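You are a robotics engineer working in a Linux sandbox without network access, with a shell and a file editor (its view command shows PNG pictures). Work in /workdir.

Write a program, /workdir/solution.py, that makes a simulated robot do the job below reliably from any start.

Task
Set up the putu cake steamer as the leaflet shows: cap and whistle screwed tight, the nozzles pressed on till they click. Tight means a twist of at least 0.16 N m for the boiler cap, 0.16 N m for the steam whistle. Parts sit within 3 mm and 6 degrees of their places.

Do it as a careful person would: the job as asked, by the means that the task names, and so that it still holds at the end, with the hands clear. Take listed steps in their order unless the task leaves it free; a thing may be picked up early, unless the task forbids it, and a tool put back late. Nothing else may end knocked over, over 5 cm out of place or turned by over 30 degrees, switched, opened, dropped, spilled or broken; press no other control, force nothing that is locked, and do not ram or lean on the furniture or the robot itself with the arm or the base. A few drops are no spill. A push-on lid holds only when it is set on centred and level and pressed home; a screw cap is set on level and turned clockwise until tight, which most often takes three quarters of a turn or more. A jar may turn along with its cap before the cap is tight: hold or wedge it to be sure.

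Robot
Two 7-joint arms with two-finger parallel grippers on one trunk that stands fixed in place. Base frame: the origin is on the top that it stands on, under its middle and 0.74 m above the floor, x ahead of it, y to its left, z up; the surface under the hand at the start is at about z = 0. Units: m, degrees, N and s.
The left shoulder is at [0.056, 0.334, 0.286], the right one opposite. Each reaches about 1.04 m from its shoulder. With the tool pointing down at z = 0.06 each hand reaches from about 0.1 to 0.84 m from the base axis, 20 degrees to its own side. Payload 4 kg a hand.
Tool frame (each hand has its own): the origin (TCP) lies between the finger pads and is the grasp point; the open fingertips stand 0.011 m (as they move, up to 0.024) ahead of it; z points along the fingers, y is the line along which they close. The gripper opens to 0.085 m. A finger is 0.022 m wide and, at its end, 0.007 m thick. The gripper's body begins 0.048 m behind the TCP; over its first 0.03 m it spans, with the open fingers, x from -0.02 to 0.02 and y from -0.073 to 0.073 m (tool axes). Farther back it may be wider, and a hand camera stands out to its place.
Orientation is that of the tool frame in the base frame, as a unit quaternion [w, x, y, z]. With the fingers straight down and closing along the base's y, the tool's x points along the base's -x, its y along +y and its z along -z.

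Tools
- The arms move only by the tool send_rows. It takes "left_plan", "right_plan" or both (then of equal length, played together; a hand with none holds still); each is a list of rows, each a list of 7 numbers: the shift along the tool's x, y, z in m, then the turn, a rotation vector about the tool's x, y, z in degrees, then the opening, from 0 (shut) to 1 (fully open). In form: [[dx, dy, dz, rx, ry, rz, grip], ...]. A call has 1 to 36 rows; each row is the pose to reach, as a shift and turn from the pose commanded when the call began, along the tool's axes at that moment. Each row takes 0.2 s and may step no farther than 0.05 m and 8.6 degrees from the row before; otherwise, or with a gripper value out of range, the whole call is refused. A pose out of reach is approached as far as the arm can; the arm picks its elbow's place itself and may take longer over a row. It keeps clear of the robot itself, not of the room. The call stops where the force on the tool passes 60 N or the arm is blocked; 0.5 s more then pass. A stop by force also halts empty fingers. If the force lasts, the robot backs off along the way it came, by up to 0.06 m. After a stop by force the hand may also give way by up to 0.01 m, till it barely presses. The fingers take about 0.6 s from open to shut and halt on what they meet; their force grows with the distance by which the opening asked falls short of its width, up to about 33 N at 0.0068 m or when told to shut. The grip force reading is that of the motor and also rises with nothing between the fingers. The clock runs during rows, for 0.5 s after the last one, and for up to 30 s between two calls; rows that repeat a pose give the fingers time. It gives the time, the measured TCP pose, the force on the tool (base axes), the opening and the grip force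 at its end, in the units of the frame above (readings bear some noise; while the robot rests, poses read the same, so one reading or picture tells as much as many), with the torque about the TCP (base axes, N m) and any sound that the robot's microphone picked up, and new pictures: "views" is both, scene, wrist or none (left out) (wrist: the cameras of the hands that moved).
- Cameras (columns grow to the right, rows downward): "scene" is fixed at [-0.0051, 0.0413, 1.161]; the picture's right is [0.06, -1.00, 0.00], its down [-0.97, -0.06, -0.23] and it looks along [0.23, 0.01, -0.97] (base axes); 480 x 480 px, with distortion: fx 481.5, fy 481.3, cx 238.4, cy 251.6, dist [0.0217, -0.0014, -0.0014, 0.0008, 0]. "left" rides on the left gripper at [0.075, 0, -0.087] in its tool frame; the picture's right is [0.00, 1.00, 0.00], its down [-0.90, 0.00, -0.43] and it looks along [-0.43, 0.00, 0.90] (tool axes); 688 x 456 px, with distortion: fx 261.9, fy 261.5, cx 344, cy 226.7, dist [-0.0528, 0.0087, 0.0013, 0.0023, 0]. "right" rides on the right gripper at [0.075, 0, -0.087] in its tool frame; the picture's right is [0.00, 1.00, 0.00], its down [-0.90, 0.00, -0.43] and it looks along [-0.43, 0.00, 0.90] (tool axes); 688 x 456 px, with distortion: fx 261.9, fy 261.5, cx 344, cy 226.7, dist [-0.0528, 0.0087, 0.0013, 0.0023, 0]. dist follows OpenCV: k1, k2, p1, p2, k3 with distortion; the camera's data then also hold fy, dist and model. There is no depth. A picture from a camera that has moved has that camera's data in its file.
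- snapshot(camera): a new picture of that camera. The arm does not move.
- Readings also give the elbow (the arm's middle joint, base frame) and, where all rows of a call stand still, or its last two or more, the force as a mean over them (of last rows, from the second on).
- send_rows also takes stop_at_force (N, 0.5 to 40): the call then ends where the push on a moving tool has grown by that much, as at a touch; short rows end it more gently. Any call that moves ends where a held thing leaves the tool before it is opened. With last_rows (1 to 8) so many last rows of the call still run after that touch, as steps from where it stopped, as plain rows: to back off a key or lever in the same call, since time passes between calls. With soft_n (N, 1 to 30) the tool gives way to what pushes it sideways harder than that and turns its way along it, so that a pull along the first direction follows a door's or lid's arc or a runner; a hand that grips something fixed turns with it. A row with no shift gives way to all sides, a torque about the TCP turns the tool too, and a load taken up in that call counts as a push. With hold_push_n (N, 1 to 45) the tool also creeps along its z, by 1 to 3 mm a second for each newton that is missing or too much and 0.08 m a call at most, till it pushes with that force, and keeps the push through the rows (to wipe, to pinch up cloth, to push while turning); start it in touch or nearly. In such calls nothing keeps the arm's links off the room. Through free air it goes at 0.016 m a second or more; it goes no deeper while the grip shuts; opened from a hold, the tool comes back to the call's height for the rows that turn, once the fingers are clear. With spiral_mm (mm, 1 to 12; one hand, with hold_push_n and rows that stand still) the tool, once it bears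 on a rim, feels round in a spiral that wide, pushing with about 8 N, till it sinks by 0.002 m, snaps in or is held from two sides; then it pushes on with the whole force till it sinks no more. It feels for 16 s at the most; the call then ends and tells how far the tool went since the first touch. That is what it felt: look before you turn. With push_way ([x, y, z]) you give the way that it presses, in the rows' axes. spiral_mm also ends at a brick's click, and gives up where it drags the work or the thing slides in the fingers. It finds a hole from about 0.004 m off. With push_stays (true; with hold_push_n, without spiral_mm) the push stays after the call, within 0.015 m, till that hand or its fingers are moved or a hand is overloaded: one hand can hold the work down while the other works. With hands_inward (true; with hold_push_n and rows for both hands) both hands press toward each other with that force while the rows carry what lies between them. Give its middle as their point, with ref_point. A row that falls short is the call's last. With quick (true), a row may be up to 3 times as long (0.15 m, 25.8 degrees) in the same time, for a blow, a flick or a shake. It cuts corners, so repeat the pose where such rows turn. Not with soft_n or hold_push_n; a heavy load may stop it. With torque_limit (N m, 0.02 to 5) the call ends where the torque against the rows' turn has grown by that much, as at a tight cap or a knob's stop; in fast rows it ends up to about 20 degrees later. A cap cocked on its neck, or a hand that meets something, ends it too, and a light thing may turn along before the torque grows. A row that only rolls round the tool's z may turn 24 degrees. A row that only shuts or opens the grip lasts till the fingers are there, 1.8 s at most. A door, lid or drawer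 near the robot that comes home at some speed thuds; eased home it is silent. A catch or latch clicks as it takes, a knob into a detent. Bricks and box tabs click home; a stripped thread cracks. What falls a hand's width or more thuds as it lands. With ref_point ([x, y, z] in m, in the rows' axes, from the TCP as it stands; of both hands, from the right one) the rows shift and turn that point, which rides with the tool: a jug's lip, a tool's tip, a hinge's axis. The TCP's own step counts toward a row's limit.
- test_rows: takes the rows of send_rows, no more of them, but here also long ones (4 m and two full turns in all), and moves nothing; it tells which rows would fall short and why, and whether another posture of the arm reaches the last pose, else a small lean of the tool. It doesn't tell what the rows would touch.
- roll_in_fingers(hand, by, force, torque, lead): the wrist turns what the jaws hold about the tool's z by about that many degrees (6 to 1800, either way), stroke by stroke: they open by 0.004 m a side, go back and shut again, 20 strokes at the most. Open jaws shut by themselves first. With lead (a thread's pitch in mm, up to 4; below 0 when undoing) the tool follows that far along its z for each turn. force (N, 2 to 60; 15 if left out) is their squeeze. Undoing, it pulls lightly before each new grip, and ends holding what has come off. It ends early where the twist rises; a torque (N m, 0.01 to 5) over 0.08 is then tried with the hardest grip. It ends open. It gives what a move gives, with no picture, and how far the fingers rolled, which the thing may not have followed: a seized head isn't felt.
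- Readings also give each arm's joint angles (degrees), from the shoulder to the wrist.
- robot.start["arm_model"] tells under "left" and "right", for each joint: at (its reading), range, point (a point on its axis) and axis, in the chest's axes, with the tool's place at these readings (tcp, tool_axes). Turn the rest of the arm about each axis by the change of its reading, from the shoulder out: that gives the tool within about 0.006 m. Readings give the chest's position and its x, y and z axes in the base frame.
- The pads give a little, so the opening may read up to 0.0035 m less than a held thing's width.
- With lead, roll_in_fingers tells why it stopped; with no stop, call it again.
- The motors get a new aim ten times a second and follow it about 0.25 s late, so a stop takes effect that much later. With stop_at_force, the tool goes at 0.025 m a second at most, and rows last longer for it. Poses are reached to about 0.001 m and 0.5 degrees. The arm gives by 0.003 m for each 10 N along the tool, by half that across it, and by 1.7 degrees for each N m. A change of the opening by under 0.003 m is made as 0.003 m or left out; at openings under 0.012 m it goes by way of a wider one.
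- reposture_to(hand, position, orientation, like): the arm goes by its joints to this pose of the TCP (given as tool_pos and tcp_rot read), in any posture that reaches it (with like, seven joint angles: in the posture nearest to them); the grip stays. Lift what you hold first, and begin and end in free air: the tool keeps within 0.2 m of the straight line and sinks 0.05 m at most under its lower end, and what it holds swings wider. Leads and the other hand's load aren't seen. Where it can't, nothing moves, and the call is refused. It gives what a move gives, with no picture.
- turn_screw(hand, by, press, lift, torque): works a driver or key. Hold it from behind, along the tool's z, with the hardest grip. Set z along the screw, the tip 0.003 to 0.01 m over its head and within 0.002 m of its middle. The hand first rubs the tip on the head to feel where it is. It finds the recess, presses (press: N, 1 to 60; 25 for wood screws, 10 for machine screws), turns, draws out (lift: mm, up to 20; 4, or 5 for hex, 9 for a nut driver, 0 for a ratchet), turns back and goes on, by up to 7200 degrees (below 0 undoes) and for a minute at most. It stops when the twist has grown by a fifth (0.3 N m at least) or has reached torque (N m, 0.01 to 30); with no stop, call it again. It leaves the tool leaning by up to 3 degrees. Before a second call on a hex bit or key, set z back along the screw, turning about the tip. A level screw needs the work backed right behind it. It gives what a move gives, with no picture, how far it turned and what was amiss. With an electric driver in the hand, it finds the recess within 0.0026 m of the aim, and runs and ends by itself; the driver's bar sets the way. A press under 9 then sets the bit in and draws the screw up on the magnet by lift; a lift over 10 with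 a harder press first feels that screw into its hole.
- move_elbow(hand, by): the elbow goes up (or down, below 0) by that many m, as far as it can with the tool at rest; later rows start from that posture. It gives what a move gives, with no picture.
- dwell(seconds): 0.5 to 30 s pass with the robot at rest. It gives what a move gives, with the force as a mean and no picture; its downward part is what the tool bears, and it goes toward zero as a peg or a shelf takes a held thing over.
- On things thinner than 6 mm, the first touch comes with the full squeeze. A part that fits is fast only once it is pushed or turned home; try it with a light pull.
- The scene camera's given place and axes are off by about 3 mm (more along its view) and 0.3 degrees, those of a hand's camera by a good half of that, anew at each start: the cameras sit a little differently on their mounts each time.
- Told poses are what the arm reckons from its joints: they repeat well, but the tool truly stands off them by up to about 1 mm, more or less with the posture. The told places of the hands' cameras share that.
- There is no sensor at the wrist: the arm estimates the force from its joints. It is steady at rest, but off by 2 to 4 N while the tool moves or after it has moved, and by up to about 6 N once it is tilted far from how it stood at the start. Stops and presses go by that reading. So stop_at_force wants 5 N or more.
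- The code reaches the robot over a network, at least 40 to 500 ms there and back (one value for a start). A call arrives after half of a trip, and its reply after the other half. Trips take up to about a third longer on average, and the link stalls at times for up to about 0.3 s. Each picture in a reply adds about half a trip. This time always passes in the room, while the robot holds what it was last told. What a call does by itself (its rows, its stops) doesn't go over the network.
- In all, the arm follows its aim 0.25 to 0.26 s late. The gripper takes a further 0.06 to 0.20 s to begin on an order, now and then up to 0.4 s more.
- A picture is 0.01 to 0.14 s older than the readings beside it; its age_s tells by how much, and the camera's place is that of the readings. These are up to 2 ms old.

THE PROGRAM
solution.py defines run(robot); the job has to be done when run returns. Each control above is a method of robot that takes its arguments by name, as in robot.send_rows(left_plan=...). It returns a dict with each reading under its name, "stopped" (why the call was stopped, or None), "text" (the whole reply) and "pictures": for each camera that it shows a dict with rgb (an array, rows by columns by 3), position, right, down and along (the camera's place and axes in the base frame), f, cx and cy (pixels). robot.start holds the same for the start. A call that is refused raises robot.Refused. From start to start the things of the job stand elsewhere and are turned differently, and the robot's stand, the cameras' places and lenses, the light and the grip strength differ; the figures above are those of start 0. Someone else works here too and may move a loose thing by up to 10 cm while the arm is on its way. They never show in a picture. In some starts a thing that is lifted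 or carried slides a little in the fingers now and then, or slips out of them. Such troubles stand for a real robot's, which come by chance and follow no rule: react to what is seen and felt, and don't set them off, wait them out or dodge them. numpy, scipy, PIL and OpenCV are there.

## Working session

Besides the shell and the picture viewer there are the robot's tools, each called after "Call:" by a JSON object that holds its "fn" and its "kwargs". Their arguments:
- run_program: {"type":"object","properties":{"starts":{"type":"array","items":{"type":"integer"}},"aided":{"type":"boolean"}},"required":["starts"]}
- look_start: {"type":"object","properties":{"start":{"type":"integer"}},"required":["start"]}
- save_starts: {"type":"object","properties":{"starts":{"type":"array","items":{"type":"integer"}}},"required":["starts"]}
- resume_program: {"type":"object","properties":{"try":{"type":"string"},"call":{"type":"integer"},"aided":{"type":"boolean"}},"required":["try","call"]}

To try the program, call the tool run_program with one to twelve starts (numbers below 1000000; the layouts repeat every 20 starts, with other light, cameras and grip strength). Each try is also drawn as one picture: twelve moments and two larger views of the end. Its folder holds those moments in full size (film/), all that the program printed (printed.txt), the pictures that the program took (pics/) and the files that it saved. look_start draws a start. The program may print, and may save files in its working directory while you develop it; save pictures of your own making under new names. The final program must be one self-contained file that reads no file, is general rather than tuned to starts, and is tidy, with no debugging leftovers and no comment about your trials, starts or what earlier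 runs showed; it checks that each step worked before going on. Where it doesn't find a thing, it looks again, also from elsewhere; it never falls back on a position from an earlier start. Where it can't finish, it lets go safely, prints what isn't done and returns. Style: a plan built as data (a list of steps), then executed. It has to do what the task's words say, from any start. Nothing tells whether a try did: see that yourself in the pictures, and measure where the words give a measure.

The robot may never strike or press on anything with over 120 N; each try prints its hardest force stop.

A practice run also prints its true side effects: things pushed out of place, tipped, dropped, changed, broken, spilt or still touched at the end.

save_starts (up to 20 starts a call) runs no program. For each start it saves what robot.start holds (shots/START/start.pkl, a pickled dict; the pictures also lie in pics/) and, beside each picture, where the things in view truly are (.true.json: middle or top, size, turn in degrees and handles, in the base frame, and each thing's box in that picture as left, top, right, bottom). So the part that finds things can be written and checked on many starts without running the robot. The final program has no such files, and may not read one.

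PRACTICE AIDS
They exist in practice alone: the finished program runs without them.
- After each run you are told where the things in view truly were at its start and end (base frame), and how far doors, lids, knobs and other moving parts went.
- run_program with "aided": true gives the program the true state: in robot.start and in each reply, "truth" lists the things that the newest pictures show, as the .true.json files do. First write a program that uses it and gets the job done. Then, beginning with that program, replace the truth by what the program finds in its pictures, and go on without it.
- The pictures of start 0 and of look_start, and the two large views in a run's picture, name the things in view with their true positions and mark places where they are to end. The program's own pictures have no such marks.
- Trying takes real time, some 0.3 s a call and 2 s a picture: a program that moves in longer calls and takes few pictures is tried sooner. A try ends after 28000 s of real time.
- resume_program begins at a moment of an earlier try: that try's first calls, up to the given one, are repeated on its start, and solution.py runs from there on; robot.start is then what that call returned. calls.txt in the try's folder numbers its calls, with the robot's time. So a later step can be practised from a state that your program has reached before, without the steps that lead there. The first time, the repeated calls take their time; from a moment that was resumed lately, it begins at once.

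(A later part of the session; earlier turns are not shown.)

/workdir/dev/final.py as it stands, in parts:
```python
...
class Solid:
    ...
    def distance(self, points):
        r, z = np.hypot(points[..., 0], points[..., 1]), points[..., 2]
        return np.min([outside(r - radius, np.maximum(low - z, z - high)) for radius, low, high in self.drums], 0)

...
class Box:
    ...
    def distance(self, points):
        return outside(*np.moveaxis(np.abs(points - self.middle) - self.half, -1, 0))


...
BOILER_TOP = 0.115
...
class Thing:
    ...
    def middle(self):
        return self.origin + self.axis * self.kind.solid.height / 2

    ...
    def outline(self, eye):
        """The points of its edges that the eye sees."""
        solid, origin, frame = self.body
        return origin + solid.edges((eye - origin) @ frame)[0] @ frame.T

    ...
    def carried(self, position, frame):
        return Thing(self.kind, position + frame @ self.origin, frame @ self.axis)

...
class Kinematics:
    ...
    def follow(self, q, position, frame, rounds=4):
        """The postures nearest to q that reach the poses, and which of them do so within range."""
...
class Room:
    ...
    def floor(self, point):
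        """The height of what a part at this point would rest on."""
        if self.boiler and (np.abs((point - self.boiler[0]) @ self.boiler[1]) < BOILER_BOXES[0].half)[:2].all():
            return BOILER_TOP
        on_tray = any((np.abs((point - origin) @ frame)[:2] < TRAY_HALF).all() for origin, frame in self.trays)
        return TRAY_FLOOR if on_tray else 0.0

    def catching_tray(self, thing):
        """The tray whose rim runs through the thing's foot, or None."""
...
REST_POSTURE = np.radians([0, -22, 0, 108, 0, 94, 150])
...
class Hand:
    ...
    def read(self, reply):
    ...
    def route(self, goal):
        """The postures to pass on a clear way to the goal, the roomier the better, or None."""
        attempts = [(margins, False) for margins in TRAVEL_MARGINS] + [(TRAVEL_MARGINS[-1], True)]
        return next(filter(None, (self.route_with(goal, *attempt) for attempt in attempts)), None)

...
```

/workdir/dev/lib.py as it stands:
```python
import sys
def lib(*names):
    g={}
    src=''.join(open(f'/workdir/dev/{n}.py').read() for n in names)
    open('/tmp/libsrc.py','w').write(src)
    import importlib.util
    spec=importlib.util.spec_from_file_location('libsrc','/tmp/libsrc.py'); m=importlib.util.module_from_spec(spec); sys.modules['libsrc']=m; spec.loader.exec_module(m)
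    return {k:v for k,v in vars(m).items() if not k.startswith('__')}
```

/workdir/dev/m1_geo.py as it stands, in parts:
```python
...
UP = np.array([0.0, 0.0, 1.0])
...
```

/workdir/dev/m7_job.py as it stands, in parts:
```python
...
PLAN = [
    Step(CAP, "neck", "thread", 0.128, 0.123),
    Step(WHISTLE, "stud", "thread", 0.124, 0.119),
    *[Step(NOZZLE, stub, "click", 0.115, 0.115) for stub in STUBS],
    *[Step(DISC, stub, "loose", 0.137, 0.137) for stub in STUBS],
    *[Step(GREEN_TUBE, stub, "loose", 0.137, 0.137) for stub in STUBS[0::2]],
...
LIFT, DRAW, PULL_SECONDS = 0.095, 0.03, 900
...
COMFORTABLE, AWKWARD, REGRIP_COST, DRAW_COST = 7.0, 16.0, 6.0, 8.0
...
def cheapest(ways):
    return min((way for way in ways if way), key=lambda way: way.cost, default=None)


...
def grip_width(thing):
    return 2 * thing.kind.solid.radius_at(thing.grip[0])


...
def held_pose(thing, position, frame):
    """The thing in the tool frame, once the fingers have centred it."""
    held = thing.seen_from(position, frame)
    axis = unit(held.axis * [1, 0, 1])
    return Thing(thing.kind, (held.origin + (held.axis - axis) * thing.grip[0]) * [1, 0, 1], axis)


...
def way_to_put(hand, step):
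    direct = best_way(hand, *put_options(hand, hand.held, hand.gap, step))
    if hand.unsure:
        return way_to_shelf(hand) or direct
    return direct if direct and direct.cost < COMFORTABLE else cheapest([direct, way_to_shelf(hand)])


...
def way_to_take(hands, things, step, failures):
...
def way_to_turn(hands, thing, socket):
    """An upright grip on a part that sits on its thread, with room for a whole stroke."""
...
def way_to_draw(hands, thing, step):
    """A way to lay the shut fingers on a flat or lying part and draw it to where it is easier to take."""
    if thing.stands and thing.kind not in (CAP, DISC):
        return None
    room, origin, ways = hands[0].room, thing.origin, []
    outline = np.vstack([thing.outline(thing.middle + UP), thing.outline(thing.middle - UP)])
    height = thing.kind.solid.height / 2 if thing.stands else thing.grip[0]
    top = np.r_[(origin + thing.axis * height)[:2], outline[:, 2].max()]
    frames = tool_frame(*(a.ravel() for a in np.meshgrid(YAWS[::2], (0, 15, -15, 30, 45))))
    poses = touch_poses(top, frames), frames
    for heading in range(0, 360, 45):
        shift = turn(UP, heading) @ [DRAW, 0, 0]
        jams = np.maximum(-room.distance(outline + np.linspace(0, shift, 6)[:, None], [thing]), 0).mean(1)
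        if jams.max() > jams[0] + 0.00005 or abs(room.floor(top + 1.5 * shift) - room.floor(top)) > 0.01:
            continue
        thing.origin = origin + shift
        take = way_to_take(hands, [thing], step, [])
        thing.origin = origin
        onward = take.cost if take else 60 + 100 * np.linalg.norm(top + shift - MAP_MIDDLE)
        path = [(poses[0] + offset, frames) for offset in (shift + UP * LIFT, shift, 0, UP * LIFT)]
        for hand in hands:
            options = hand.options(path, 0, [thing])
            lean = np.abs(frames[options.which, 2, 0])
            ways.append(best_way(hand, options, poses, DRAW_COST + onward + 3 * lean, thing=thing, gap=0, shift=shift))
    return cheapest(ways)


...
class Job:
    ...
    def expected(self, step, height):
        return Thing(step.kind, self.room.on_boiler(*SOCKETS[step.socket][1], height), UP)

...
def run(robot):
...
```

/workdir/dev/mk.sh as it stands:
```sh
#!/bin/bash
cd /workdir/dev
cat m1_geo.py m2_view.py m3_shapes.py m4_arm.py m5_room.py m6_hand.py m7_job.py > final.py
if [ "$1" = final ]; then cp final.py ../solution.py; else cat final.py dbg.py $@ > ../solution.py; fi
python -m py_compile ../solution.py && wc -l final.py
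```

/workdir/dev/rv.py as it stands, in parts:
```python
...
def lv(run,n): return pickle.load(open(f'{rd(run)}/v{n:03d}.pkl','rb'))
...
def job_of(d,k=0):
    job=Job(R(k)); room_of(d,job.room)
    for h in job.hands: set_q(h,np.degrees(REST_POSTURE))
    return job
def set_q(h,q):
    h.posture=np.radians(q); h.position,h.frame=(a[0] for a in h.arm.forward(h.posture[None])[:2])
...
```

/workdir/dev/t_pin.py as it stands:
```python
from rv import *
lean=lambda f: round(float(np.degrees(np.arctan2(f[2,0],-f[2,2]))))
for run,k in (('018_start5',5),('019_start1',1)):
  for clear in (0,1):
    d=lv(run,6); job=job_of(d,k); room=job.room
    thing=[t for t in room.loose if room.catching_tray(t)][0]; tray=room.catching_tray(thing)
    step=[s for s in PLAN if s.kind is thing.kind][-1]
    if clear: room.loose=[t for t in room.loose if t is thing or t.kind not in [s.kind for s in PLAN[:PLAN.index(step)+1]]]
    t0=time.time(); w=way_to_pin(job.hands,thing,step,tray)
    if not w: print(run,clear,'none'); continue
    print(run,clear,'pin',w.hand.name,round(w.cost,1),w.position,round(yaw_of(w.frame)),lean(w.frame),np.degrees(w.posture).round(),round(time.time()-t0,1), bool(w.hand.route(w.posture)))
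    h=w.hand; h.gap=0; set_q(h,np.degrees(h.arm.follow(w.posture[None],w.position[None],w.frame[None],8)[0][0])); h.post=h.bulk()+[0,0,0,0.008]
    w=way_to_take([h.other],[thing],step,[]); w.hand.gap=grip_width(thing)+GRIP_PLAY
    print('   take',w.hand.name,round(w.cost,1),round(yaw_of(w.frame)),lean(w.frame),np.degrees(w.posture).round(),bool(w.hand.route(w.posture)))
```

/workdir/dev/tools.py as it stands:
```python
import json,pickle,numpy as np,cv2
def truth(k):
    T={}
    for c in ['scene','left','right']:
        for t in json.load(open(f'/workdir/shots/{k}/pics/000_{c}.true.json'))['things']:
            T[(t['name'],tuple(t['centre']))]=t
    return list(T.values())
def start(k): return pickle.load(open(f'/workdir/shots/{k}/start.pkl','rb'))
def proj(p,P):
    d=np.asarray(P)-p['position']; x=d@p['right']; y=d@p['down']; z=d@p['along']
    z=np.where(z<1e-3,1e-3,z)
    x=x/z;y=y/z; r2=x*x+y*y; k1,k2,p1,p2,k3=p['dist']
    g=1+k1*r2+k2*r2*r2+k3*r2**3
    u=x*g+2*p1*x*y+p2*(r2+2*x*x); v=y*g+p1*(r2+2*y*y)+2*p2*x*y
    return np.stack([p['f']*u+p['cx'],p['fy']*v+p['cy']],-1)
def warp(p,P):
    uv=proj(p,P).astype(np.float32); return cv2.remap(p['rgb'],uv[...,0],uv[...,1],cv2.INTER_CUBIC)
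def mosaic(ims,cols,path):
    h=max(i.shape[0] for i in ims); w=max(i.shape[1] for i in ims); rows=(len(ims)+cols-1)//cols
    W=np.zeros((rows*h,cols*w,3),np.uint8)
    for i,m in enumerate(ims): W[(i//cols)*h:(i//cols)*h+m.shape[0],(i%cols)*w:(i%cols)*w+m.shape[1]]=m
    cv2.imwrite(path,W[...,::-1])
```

```bash
cd /workdir/dev; ./mk.sh; cat > fake2.py <<'E'
from rv import *
import sys
lean=lambda f: round(float(np.degrees(np.arctan2(f[2,0],-f[2,2]))))
def simulate(run):
    k=int(run.split('start')[1]); job=job_of(lv(run,6),k); room=job.room; out=[]; t0=time.process_time()
    for step in PLAN:
        for n in range(4):
            things=[t for t in room.loose if t.kind is step.kind]
            if not things: out.append(f'{step.kind.name[-4:]}:absent'); break
            things=[t for t in things if room.floor(t.middle)==BOILER_TOP] or [t for t in things if not room.catching_tray(t)] or things[:1]
            things.sort(key=lambda t:np.linalg.norm(t.middle-job.expected(step,0).origin))
            w=way_to_take(job.hands,things,step,[]); c0=w and w.cost
            if not (w and w.cost<AWKWARD): w=cheapest([w]+[way_to_draw(job.hands,t,step) for t in things])
            if w is None: out.append(f'{step.kind.name[-4:]}:NONE{[np.round(t.middle[:2],2).tolist() for t in things]}'); room.loose.remove(things[0]); break
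            h=w.hand; set_q(h.other,np.degrees(REST_POSTURE)); h.gap=w.gap
            r1=h.route(w.posture); h.posture=w.posture; h.frame=w.frame
            if w.shift is not None:
                out.append(f'DRAW({c0 and round(c0)}->{w.cost:.0f},{lean(w.frame)},{(w.shift[:2]*1000).round().tolist()})'); w.thing.origin=w.thing.origin+w.shift; continue
            caught='C' if room.catching_tray(w.thing) else ''
            room.loose.remove(w.thing); h.held=held_pose(w.thing,w.position,w.frame); h.gap=grip_width(w.thing)
            p=way_to_put(h,step); r2=h.route(p.posture); h.posture=p.posture; h.frame=p.frame; held=h.held; h.held=None
            out.append(f"{step.kind.name[-2:]}:{h.name[0]}{w.cost:.0f}/{lean(w.frame)}"+caught+(f">{lean(p.frame)}" if lean(p.frame)!=lean(w.frame) else '')+('S' if p.to_shelf else '')+('' if r1 else '!R1')+('' if r2 else '!R2'))
            h.posture=h.arm.follow(p.posture[None],p.position[None]+UP*LIFT,p.frame[None],8)[0][0]
            if not p.to_shelf: break
            room.loose.append(held.carried(p.position,p.frame))
        room.stacks[step.socket].append((step.kind,step.seat))
        if step.fastening=='thread':
            w=way_to_turn(job.hands,job.expected(step,step.seat),step.socket)
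            if w is None: out.append('turn:NONE')
            else: w.hand.posture=w.posture; w.hand.frame=w.frame
    print(run,f'{time.process_time()-t0:.0f}s',' '.join(out),flush=True)
for r in sys.argv[1:]: simulate(r)
E
export OMP_NUM_THREADS=1; (python fake2.py 016_start0 021_start1 022_start2 022_start3 022_start4 022_start5 022_start6 > /tmp/o1 2>&1 &); sleep 2; python fake2.py 022_start7 023_start9 023_start10 023_start11 023_start12 023_start13 023_start14 > /tmp/o2 2>&1; sleep 15; cat /tmp/o1 /tmp/o2; python t_pin.py
```

```text
2010 final.py
016_start0 13s ap:l3/12 le:l6/32>-64 le:l2/-14>-13 le:l3/-28 le:l2/12>14 le:l3/12>13 sc:r3/12 sc:r3/24 sc:r4/35 sc:r6/12 be:r2/0 be:r2/0 be:r2/0 be:r3/-14
021_start1 14s ap:l2/0 le:l5/-32>64 le:l3/-14>-15 le:l2/-14>-15 le:l3/-28 le:l3/-14 sc:r3/24>25 sc:r3/12>13 sc:r4/24>25 sc:r5/45 be:r2/12>13 be:r2/0C be:r2/0 be:r2/0
022_start2 13s ap:l2/12>11 le:l7/-32>65 le:l3/0 le:l2/0 le:l3/-28>-29 le:l4/-14 sc:r2/12 sc:r3/-14 sc:r3/-28>-29 sc:r4/-28 be:r2/-14 be:r2/0 be:r2/-14 be:r2/0
022_start3 16s DRAW(None->11,0,[-21.0, -21.0]) ap:l2/0 le:r13/8>104 le:l3/24 le:l2/12>13 le:l2/0 le:l4/-14>-13 sc:r3/12 sc:r3/12 sc:r7/45 sc:r2/12 be:r2/0 be:r2/0 be:r2/0 be:r2/0
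022_start4 13s ap:l2/12 le:l8/-40>57 le:r3/12>13 le:l3/24>23 le:l3/24>23 le:l2/-14>-15 sc:r3/12 sc:r6/45 sc:r4/24 sc:r3/12 be:r2/0>-1 be:r2/-14 be:r2/0 be:r2/0
022_start5 13s ap:l3/0 le:l7/-16>77 le:l2/12>11 le:l2/-14>-15 le:l2/-14>-15 le:l3/-28C>-27 sc:l2/0 sc:r3/24 sc:r4/-28 sc:r4/-14 be:r3/0 be:r3/-14 be:l2/0 be:r3/12
022_start6 13s ap:l3/-14 le:l6/-32>64 le:l3/12>13 le:l3/-28 le:l2/-14 le:l4/-28>-29 sc:r3/12 sc:r4/-28 sc:r3/-28 sc:r6/45 be:r2/0 be:r2/0 be:r2/0 be:r3/-14
022_start7 13s ap:l5/-28 le:l16/-24>-23S le:r6/-16>81 le:l2/12>10 le:l3/24 le:l3/24>23 le:l4/-28>-29 sc:l3/12 sc:r3/24 sc:r3/24 disc:absent be:r2/0>1 be:r2/-14 be:r2/-14 be:r4/-28
023_start9 16s ap:l2/0 le:l8/40>-57 le:l2/0>1 le:l3/-28 le:l2/-14>-13 le:l3/-14>-13 sc:l2/12 sc:r3/12 sc:r4/24 sc:r8/35 be:l2/0 be:r3/12 be:r3/12 be:r3/0
023_start10 12s ap:l3/12 le:l7/24>-71 le:l3/-28>-27 le:l3/0>1 le:l3/-14>-13 le:l3/0>1 sc:r3/24 sc:r3/24 sc:r3/12>11 sc:r5/-14>-15 be:r2/-14 be:r2/-14 be:r2/0 be:r2/-14
023_start11 16s DRAW(None->11,0,[-30.0, 0.0]) ap:l2/0 le:l9/32>-63 le:l3/-14 le:l3/-14 le:l2/-14>-15 le:l3/-14>-13 sc:l2/0 sc:r3/12 sc:r3/24 sc:r4/35 be:l3/0 be:r2/0 be:r2/0 be:r3/-14
023_start12 14s ap:l3/12 le:l8/40>-56 le:l2/0>1 le:l3/-28>-26 le:l3/-14>-13 le:l2/0 sc:r4/12>13 sc:r4/-28>-27 sc:r2/0>-1 sc:r8/55>54 be:l3/0 be:r2/0 be:r2/0 be:r2/0
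023_start13 14s ap:l2/0 le:l8/-40>57 le:l5/-14 le:l4/-14 le:l3/-28>-27 le:l3/-14>-13 sc:r4/24 sc:r6/45 sc:r7/24 sc:r6/45>44 be:l3/0 be:r2/0>1 be:r2/0 be:r2/0
023_start14 16s ap:l2/12>13 le:r7/-16>79 le:l4/24>23 le:l3/24 le:l2/0 le:l4/-14>-15 sc:r4/24 sc:r5/45 sc:r3/-14 DRAW(None->17,-15,[-21.0, -21.0]) sc:r5/-28C be:r2/0 be:r2/0 be:r2/0 be:r2/0
018_start5 0 pin left 8.7 [0.263 0.375 0.029] 60 38 [-52.  34. -23. 120.  -7.  62. 154.] 4.1 True
   take right 4.5 15 12 [ 69.  54.   0.  55. -10.  79. 129.] True
018_start5 1 pin left 8.1 [0.323 0.373 0.029] 60 38 [-46.  37. -22. 111.  -9.  66. 150.] 3.5 True
   take right 4.5 15 12 [ 69.  54.   0.  55. -10.  79. 129.] True
019_start1 0 pin left 5.3 [ 0.315 -0.181  0.03 ] -30 -20 [ 52.  40. -29.  94.  48.  44. 103.] 8.0 True
   take right 2.3 -75 24 [  8.  27.   4. 106. -31.  56. 120.] True
019_start1 1 pin left 5.3 [ 0.315 -0.181  0.03 ] -30 -20 [ 52.  40. -29.  94.  48.  44. 103.] 6.3 True
   take right 2.3 -75 24 [  8.  27.   4. 106. -31.  56. 120.] True
```

```bash
cd /workdir/dev; python - <<'E'
def sub(f,a,b,n=1):
    s=open(f).read(); assert s.count(a)==1,(f,a,s.count(a)); open(f,'w').write(s.replace(a,b))
f='m7_job.py'
sub(f,'''    top = np.r_[(origin + thing.axis * height)[:2], outline[:, 2].max()]
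''','''    top = np.r_[(origin + thing.axis * height)[:2], outline[:, 2].max()]
    bulk = np.vstack([thing.middle + (outline - thing.middle) * share for share in (0.2, 0.5, 0.8)])
''')
sub(f,'-room.distance(outline + np.linspace(0, shift, 6)[:, None], [thing]), 0).mean(1)','-room.distance(bulk + np.linspace(0, shift, 6)[:, None], [thing]), 0).mean(1)')
sub(f,'jams[0] + 0.00005','jams[0] + 0.00002')
E
./mk.sh; export OMP_NUM_THREADS=1; python fake2.py 022_start3 023_start11 023_start14 | grep -o "^0[0-9a-z_]*\|DRAW[^ ]* [^ ]* [^ ]*"
```

```text
2011 final.py
022_start3
DRAW(None->11,0,[-21.0, -21.0]) ap:l2/0
023_start11
DRAW(None->11,0,[-30.0, 0.0]) ap:l2/0
023_start14
DRAW(None->119,45,[0.0, 30.0]) DRAW(None->19,45,[-21.0,
```

Call:
{"fn": "run_program", "kwargs": {"starts": [3,5,7,11,14,1], "aided": true}}

```text
start 3: the program ran to its end; ended at 926 s after 428 calls; force stops 0; side effects: none; picture: runs/024_start3/film.png
truly, at the start (base frame, m): steamer boiler middle [0.339, -0.012, 0.068], turned -95.0 degrees; sieve disc middle [0.254, -0.263, 0.01], turned 117.0 degrees; green bamboo tube middle [0.401, -0.204, 0.042], turned -21.0 degrees; yellow bamboo tube middle [0.379, -0.358, 0.042], turned -39.0 degrees; sieve disc middle [0.286, -0.336, 0.01], turned 50.0 degrees; green bamboo tube middle [0.4, -0.287, 0.042], turned 180.0 degrees; sieve disc middle [0.313, -0.437, 0.01], turned 154.0 degrees; yellow bamboo tube middle [0.318, -0.245, 0.042], turned 129.0 degrees; boiler cap middle [0.409, 0.431, 0.012], turned -137.0 degrees; steam whistle middle [0.401, 0.179, 0.016], turned -164.0 degrees; steam nozzle middle [0.236, 0.4, 0.022], turned -178.0 degrees; steam nozzle middle [0.309, 0.303, 0.022], turned 158.0 degrees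; steam nozzle middle [0.241, 0.266, 0.022], turned -178.0 degrees; steam nozzle middle [0.406, 0.297, 0.022], turned -53.0 degrees; steamer leaflet middle [0.62, 0.243, 0.133], turned -90.0 degrees; white tray middle [0.314, 0.302, 0.007], turned -88.0 degrees
truly, at the end (base frame, m): steamer boiler middle [0.339, -0.012, 0.068], turned -95.0 degrees; sieve disc middle [0.305, 0.085, 0.142], turned 72.0 degrees; green bamboo tube middle [0.304, 0.085, 0.174], turned 39.0 degrees; yellow bamboo tube middle [0.289, -0.1, 0.174], turned 39.0 degrees; sieve disc middle [0.299, 0.023, 0.142], turned 35.0 degrees; green bamboo tube middle [0.294, -0.04, 0.174], turned -180.0 degrees; yellow bamboo tube middle [0.299, 0.023, 0.174], turned 174.0 degrees; boiler cap middle [0.39, 0.059, 0.131], turned -166.0 degrees; steam whistle middle [0.377, -0.091, 0.154], turned -81.0 degrees; steam nozzle middle [0.289, -0.101, 0.133], turned -164.0 degrees; steam nozzle middle [0.3, 0.022, 0.133], turned -179.0 degrees; steam nozzle middle [0.305, 0.084, 0.133], turned -164.0 degrees; steam nozzle middle [0.294, -0.039, 0.133], turned -113.0 degrees; black tray middle [0.315, -0.32, 0.007], turned -90.0 degrees; white tray middle [0.314, 0.302, 0.007], turned -88.0 degrees
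the right arm refused to move: it found no way there; nothing moved; trying again
the fingers missed the sieve disc; trying again
The steamer is set up.

start 5: the program ran to its end; ended at 866 s after 252 calls; force stops 0; side effects: none; picture: runs/024_start5/film.png
truly, at the start (base frame, m): steamer boiler middle [0.264, 0.088, 0.068], turned -180.0 degrees; sieve disc middle [0.132, -0.126, 0.006], turned 101.0 degrees; green bamboo tube middle [0.339, -0.18, 0.042], turned 154.0 degrees; sieve disc middle [0.129, -0.221, 0.006], turned 125.0 degrees; yellow bamboo tube middle [0.413, -0.095, 0.042], turned 9.0 degrees; sieve disc middle [0.24, -0.253, 0.01], turned -180.0 degrees; green bamboo tube middle [0.413, -0.172, 0.042], turned -25.0 degrees; sieve disc middle [0.279, -0.32, 0.01], turned 131.0 degrees; yellow bamboo tube middle [0.42, -0.305, 0.042], turned -114.0 degrees; boiler cap middle [0.426, 0.432, 0.012], turned 58.0 degrees; steam whistle middle [0.364, 0.507, 0.019], turned -92.0 degrees; steam nozzle middle [0.244, 0.464, 0.022], turned -66.0 degrees; steam nozzle middle [0.359, 0.274, 0.022], turned -2.0 degrees; steam nozzle middle [0.227, 0.25, 0.023], turned -92.0 degrees; steam nozzle middle [0.332, 0.351, 0.022], turned -150.0 degrees; steamer leaflet middle [0.583, 0.376, 0.133], turned -91.0 degrees
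truly, at the end (base frame, m): steamer boiler middle [0.264, 0.088, 0.068], turned -180.0 degrees; sieve disc middle [0.132, -0.126, 0.006], turned 101.0 degrees; green bamboo tube middle [0.339, -0.18, 0.042], turned 154.0 degrees; sieve disc middle [0.129, -0.221, 0.006], turned 125.0 degrees; sieve disc middle [0.24, -0.253, 0.01], turned -180.0 degrees; green bamboo tube middle [0.413, -0.172, 0.042], turned -25.0 degrees; sieve disc middle [0.279, -0.32, 0.01], turned 131.0 degrees; yellow bamboo tube middle [0.42, -0.305, 0.042], turned -114.0 degrees; boiler cap middle [0.34, 0.044, 0.131], turned -60.0 degrees; steam whistle middle [0.19, 0.043, 0.154], turned 50.0 degrees; steam nozzle middle [0.233, 0.13, 0.133], turned -95.0 degrees; steam nozzle middle [0.357, 0.131, 0.133], turned -17.0 degrees; steam nozzle middle [0.159, 0.208, 0.032], turned -95.0 degrees; steam nozzle middle [0.295, 0.13, 0.133], turned 158.0 degrees; white tray middle [0.254, 0.349, 0.007], turned -95.0 degrees; black tray middle [0.315, -0.22, 0.007], turned -90.0 degrees
the steam nozzle slipped out of the fingers; looking for it
the steam nozzle slipped out of the fingers; looking for it
the steam nozzle slipped out of the fingers; looking for it
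no hand can take the steam nozzle; trying again
no hand can take the steam nozzle; trying again
no hand can take the steam nozzle; trying again
no hand can take the steam nozzle; trying again
no hand can take the steam nozzle; trying again
no hand can take the steam nozzle; trying again
no hand can take the steam nozzle; trying again
no hand can take the steam nozzle; trying again
no hand can take the steam nozzle; trying again
no hand can take the steam nozzle; trying again
no hand can take the steam nozzle; trying again
no hand can take the steam nozzle; trying again
no hand can take the steam nozzle; trying again
no hand can take the steam nozzle; trying again
no hand can take the steam nozzle; trying again
no hand can take the steam nozzle; trying again
no hand can take the steam nozzle; trying again
no hand can take the steam nozzle; trying again
no hand can take the steam nozzle; trying again
no hand can take the steam nozzle; trying again
no hand can take the steam nozzle; trying again
Giving up: the steam nozzle on the stub 4 keeps failing.
Not done: steam nozzle on the stub 4; sieve disc on the stub 1; sieve disc on the stub 2; sieve disc on the stub 3; sieve disc on the stub 4; green tube on the stub 1; green tube on the stub 3; yellow tube on the stub 2; yellow tube on the stub 4

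start 7: the program ran to its end; ended at 897 s after 395 calls; force stops 0; side effects: none; picture: runs/024_start7/film.png
truly, at the start (base frame, m): steamer boiler middle [0.258, 0.014, 0.068], turned -178.0 degrees; sieve disc middle [0.19, -0.171, 0.01], turned 180.0 degrees; green bamboo tube middle [0.297, -0.217, 0.042], turned 21.0 degrees; sieve disc middle [0.172, -0.239, 0.01], turned -92.0 degrees; yellow bamboo tube middle [0.286, -0.292, 0.042], turned 99.0 degrees; sieve disc middle [0.064, -0.225, 0.006], turned -146.0 degrees; green bamboo tube middle [0.376, -0.159, 0.042], turned -71.0 degrees; sieve disc middle [0.284, -0.357, 0.01], turned -107.0 degrees; yellow bamboo tube middle [0.194, -0.379, 0.042], turned -119.0 degrees; boiler cap middle [0.33, 0.47, 0.012], turned -16.0 degrees; steam whistle middle [0.252, 0.482, 0.016], turned 170.0 degrees; steam nozzle middle [0.193, 0.221, 0.022], turned 9.0 degrees; steam nozzle middle [0.359, 0.241, 0.022], turned 15.0 degrees; steam nozzle middle [0.189, 0.446, 0.022], turned 164.0 degrees; steam nozzle middle [0.251, 0.313, 0.022], turned 146.0 degrees; steamer leaflet middle [0.557, 0.307, 0.133], turned -87.0 degrees
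truly, at the end (base frame, m): steamer boiler middle [0.258, 0.014, 0.068], turned -178.0 degrees; sieve disc middle [0.226, 0.054, 0.142], turned 150.0 degrees; green bamboo tube middle [0.226, 0.055, 0.174], turned 82.0 degrees; sieve disc middle [0.349, 0.06, 0.142], turned -166.0 degrees; yellow bamboo tube middle [0.288, 0.057, 0.174], turned 85.0 degrees; sieve disc middle [0.163, 0.052, 0.142], turned -176.0 degrees; green bamboo tube middle [0.349, 0.06, 0.174], turned -81.0 degrees; sieve disc middle [0.288, 0.057, 0.142], turned -45.0 degrees; yellow bamboo tube middle [0.162, 0.052, 0.174], turned -133.0 degrees; boiler cap middle [0.335, -0.028, 0.131], turned -72.0 degrees; steam whistle middle [0.185, -0.034, 0.154], turned -7.0 degrees; steam nozzle middle [0.287, 0.057, 0.133], turned 26.0 degrees; steam nozzle middle [0.349, 0.059, 0.133], turned 16.0 degrees; steam nozzle middle [0.163, 0.052, 0.133], turned -165.0 degrees; steam nozzle middle [0.225, 0.054, 0.133], turned 146.0 degrees; white tray middle [0.269, 0.355, 0.007], turned -89.0 degrees
The steamer is set up.

start 11: the program ran to its end; ended at 856 s after 347 calls; force stops 0; side effects: none; picture: runs/024_start11/film.png
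truly, at the start (base frame, m): steamer boiler middle [0.34, 0.085, 0.068], turned -90.0 degrees; sieve disc middle [0.119, -0.156, 0.006], turned -17.0 degrees; green bamboo tube middle [0.384, -0.195, 0.042], turned -130.0 degrees; sieve disc middle [0.242, -0.15, 0.01], turned 28.0 degrees; yellow bamboo tube middle [0.243, -0.339, 0.042], turned 112.0 degrees; sieve disc middle [0.1, -0.23, 0.006], turned -114.0 degrees; green bamboo tube middle [0.345, -0.293, 0.042], turned -44.0 degrees; sieve disc middle [0.322, -0.127, 0.01], turned -11.0 degrees; yellow bamboo tube middle [0.312, -0.206, 0.042], turned -132.0 degrees; boiler cap middle [0.424, 0.512, 0.012], turned -81.0 degrees; steam whistle middle [0.424, 0.342, 0.016], turned -94.0 degrees; steam nozzle middle [0.24, 0.49, 0.022], turned -180.0 degrees; steam nozzle middle [0.342, 0.423, 0.022], turned -154.0 degrees; steam nozzle middle [0.243, 0.392, 0.022], turned -12.0 degrees; steam nozzle middle [0.403, 0.26, 0.022], turned -52.0 degrees; steamer leaflet middle [0.574, 0.404, 0.133], turned -90.0 degrees
truly, at the end (base frame, m): steamer boiler middle [0.34, 0.085, 0.068], turned -90.0 degrees; green bamboo tube middle [0.298, 0.178, 0.174], turned -130.0 degrees; yellow bamboo tube middle [0.298, -0.009, 0.174], turned -159.0 degrees; green bamboo tube middle [0.297, 0.054, 0.174], turned 16.0 degrees; yellow bamboo tube middle [0.299, 0.115, 0.174], turned -103.0 degrees; boiler cap middle [0.385, 0.16, 0.131], turned -126.0 degrees; steam whistle middle [0.385, 0.01, 0.154], turned 49.0 degrees; steam nozzle middle [0.298, -0.008, 0.133], turned 16.0 degrees; steam nozzle middle [0.298, 0.054, 0.133], turned 176.0 degrees; steam nozzle middle [0.298, 0.116, 0.133], turned -117.0 degrees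; steam nozzle middle [0.298, 0.178, 0.133], turned -99.0 degrees; white tray middle [0.315, 0.39, 0.007], turned -90.0 degrees; black tray middle [0.325, -0.228, 0.007], turned -87.0 degrees
The steamer is set up.

start 14: the program ran to its end; ended at 832 s after 362 calls; force stops 0; side effects: none; picture: runs/024_start14/film.png
truly, at the start (base frame, m): steamer boiler middle [0.337, -0.014, 0.068], turned -89.0 degrees; sieve disc middle [0.24, -0.221, 0.01], turned 180.0 degrees; green bamboo tube middle [0.339, -0.288, 0.042], turned -157.0 degrees; sieve disc middle [0.264, -0.337, 0.01], turned 65.0 degrees; yellow bamboo tube middle [0.407, -0.375, 0.042], turned 118.0 degrees; green bamboo tube middle [0.326, -0.221, 0.042], turned -169.0 degrees; sieve disc middle [0.431, -0.438, 0.01], turned 27.0 degrees; yellow bamboo tube middle [0.362, -0.441, 0.042], turned -80.0 degrees; boiler cap middle [0.341, 0.402, 0.012], turned -11.0 degrees; steam whistle middle [0.241, 0.197, 0.016], turned -123.0 degrees; steam nozzle middle [0.241, 0.393, 0.022], turned 180.0 degrees; steam nozzle middle [0.4, 0.251, 0.022], turned 78.0 degrees; steam nozzle middle [0.24, 0.259, 0.022], turned 180.0 degrees; steam nozzle middle [0.368, 0.162, 0.022], turned -92.0 degrees; steamer leaflet middle [0.576, 0.284, 0.133], turned -90.0 degrees; black tray middle [0.315, -0.32, 0.007], turned -90.0 degrees
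truly, at the end (base frame, m): steamer boiler middle [0.337, -0.013, 0.068], turned -89.0 degrees; green bamboo tube middle [0.296, -0.046, 0.174], turned -142.0 degrees; sieve disc middle [0.296, -0.045, 0.142], turned 179.0 degrees; yellow bamboo tube middle [0.295, 0.017, 0.174], turned 148.0 degrees; sieve disc middle [0.295, 0.016, 0.142], turned 151.0 degrees; green bamboo tube middle [0.292, 0.079, 0.174], turned -150.0 degrees; yellow bamboo tube middle [0.297, -0.109, 0.174], turned 11.0 degrees; boiler cap middle [0.381, 0.063, 0.131], turned -57.0 degrees; steam whistle middle [0.384, -0.087, 0.154], turned -77.0 degrees; steam nozzle middle [0.297, -0.107, 0.133], turned -151.0 degrees; steam nozzle middle [0.296, -0.045, 0.133], turned 16.0 degrees; steam nozzle middle [0.295, 0.017, 0.133], turned -136.0 degrees; steam nozzle middle [0.293, 0.079, 0.133], turned -107.0 degrees; black tray middle [0.315, -0.32, 0.007], turned -90.0 degrees; white tray middle [0.315, 0.292, 0.007], turned -90.0 degrees
The steamer is set up.

start 1: the program ran to its end; ended at 949 s after 360 calls; force stops 0; side effects: none; picture: runs/024_start1/film.png
truly, at the start (base frame, m): steamer boiler middle [0.3, 0.043, 0.068], turned 15.0 degrees; sieve disc middle [0.24, -0.171, 0.01], turned 180.0 degrees; green bamboo tube middle [0.307, -0.392, 0.042], turned -20.0 degrees; sieve disc middle [0.267, -0.261, 0.01], turned -94.0 degrees; yellow bamboo tube middle [0.421, -0.346, 0.042], turned 98.0 degrees; sieve disc middle [0.125, -0.265, 0.006], turned -148.0 degrees; green bamboo tube middle [0.449, -0.169, 0.043], turned 90.0 degrees; sieve disc middle [0.252, -0.323, 0.01], turned 175.0 degrees; yellow bamboo tube middle [0.345, -0.232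, 0.042], turned -142.0 degrees; boiler cap middle [0.4, 0.252, 0.012], turned -36.0 degrees; steam whistle middle [0.341, 0.398, 0.016], turned -80.0 degrees; steam nozzle middle [0.24, 0.44, 0.022], turned 180.0 degrees; steam nozzle middle [0.317, 0.297, 0.022], turned 166.0 degrees; steam nozzle middle [0.24, 0.306, 0.022], turned 180.0 degrees; steam nozzle middle [0.25, 0.241, 0.022], turned 174.0 degrees; black tray middle [0.315, -0.27, 0.007], turned -90.0 degrees
truly, at the end (base frame, m): steamer boiler middle [0.3, 0.043, 0.068], turned 15.0 degrees; yellow bamboo tube middle [0.4, 0.025, 0.174], turned -172.0 degrees; sieve disc middle [0.401, 0.026, 0.142], turned 137.0 degrees; green bamboo tube middle [0.341, 0.009, 0.174], turned 62.0 degrees; yellow bamboo tube middle [0.28, -0.006, 0.174], turned -82.0 degrees; boiler cap middle [0.216, 0.067, 0.131], turned -66.0 degrees; steam whistle middle [0.361, 0.105, 0.154], turned 57.0 degrees; steam nozzle middle [0.4, 0.026, 0.133], turned 135.0 degrees; steam nozzle middle [0.28, -0.006, 0.133], turned 70.0 degrees; steam nozzle middle [0.34, 0.01, 0.133], turned -149.0 degrees; steam nozzle middle [0.221, -0.021, 0.133], turned 174.0 degrees; white tray middle [0.315, 0.34, 0.007], turned -90.0 degrees; black tray middle [0.315, -0.27, 0.007], turned -90.0 degrees
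the fingers missed the steam nozzle; trying again
The steamer is set up.
```

```bash
cd /workdir; ls; ls runs | tail -20; ls runs/024_start5; wc -l dev/m*.py
```

```text
__pycache__
dev
pics
runs
shots
solution.py
start0
021_start1
021_start5
022_start2
022_start3
022_start4
022_start5
022_start6
022_start7
023_start10
023_start11
023_start12
023_start13
023_start14
023_start9
024_start1
024_start11
024_start14
024_start3
024_start5
024_start7
calls.txt
film
film.png
log.txt
pics
printed.txt
solution.py
v001.pkl
v002.pkl
v003.pkl
v004.pkl
v005.pkl
v006.pkl
v007.pkl
v008.pkl
v009.pkl
v010.pkl
v011.pkl
v012.pkl
v013.pkl
v014.pkl
v015.pkl
v016.pkl
v017.pkl
v018.pkl
v019.pkl
v020.pkl
v021.pkl
v022.pkl
v023.pkl
v024.pkl
v025.pkl
v026.pkl
v027.pkl
v028.pkl
v029.pkl
v030.pkl
v031.pkl
v032.pkl
v033.pkl
v034.pkl
v035.pkl
v036.pkl
v037.pkl
v038.pkl
v039.pkl
v040.pkl
v041.pkl
v042.pkl
v043.pkl
v044.pkl
v045.pkl
v046.pkl
v047.pkl
v048.pkl
v049.pkl
    87 dev/m1_geo.py
   228 dev/m2_view.py
   199 dev/m3_shapes.py
   120 dev/m4_arm.py
   370 dev/m5_room.py
   276 dev/m6_hand.py
   731 dev/m7_job.py
    17 dev/mkset.py
  2028 total
```

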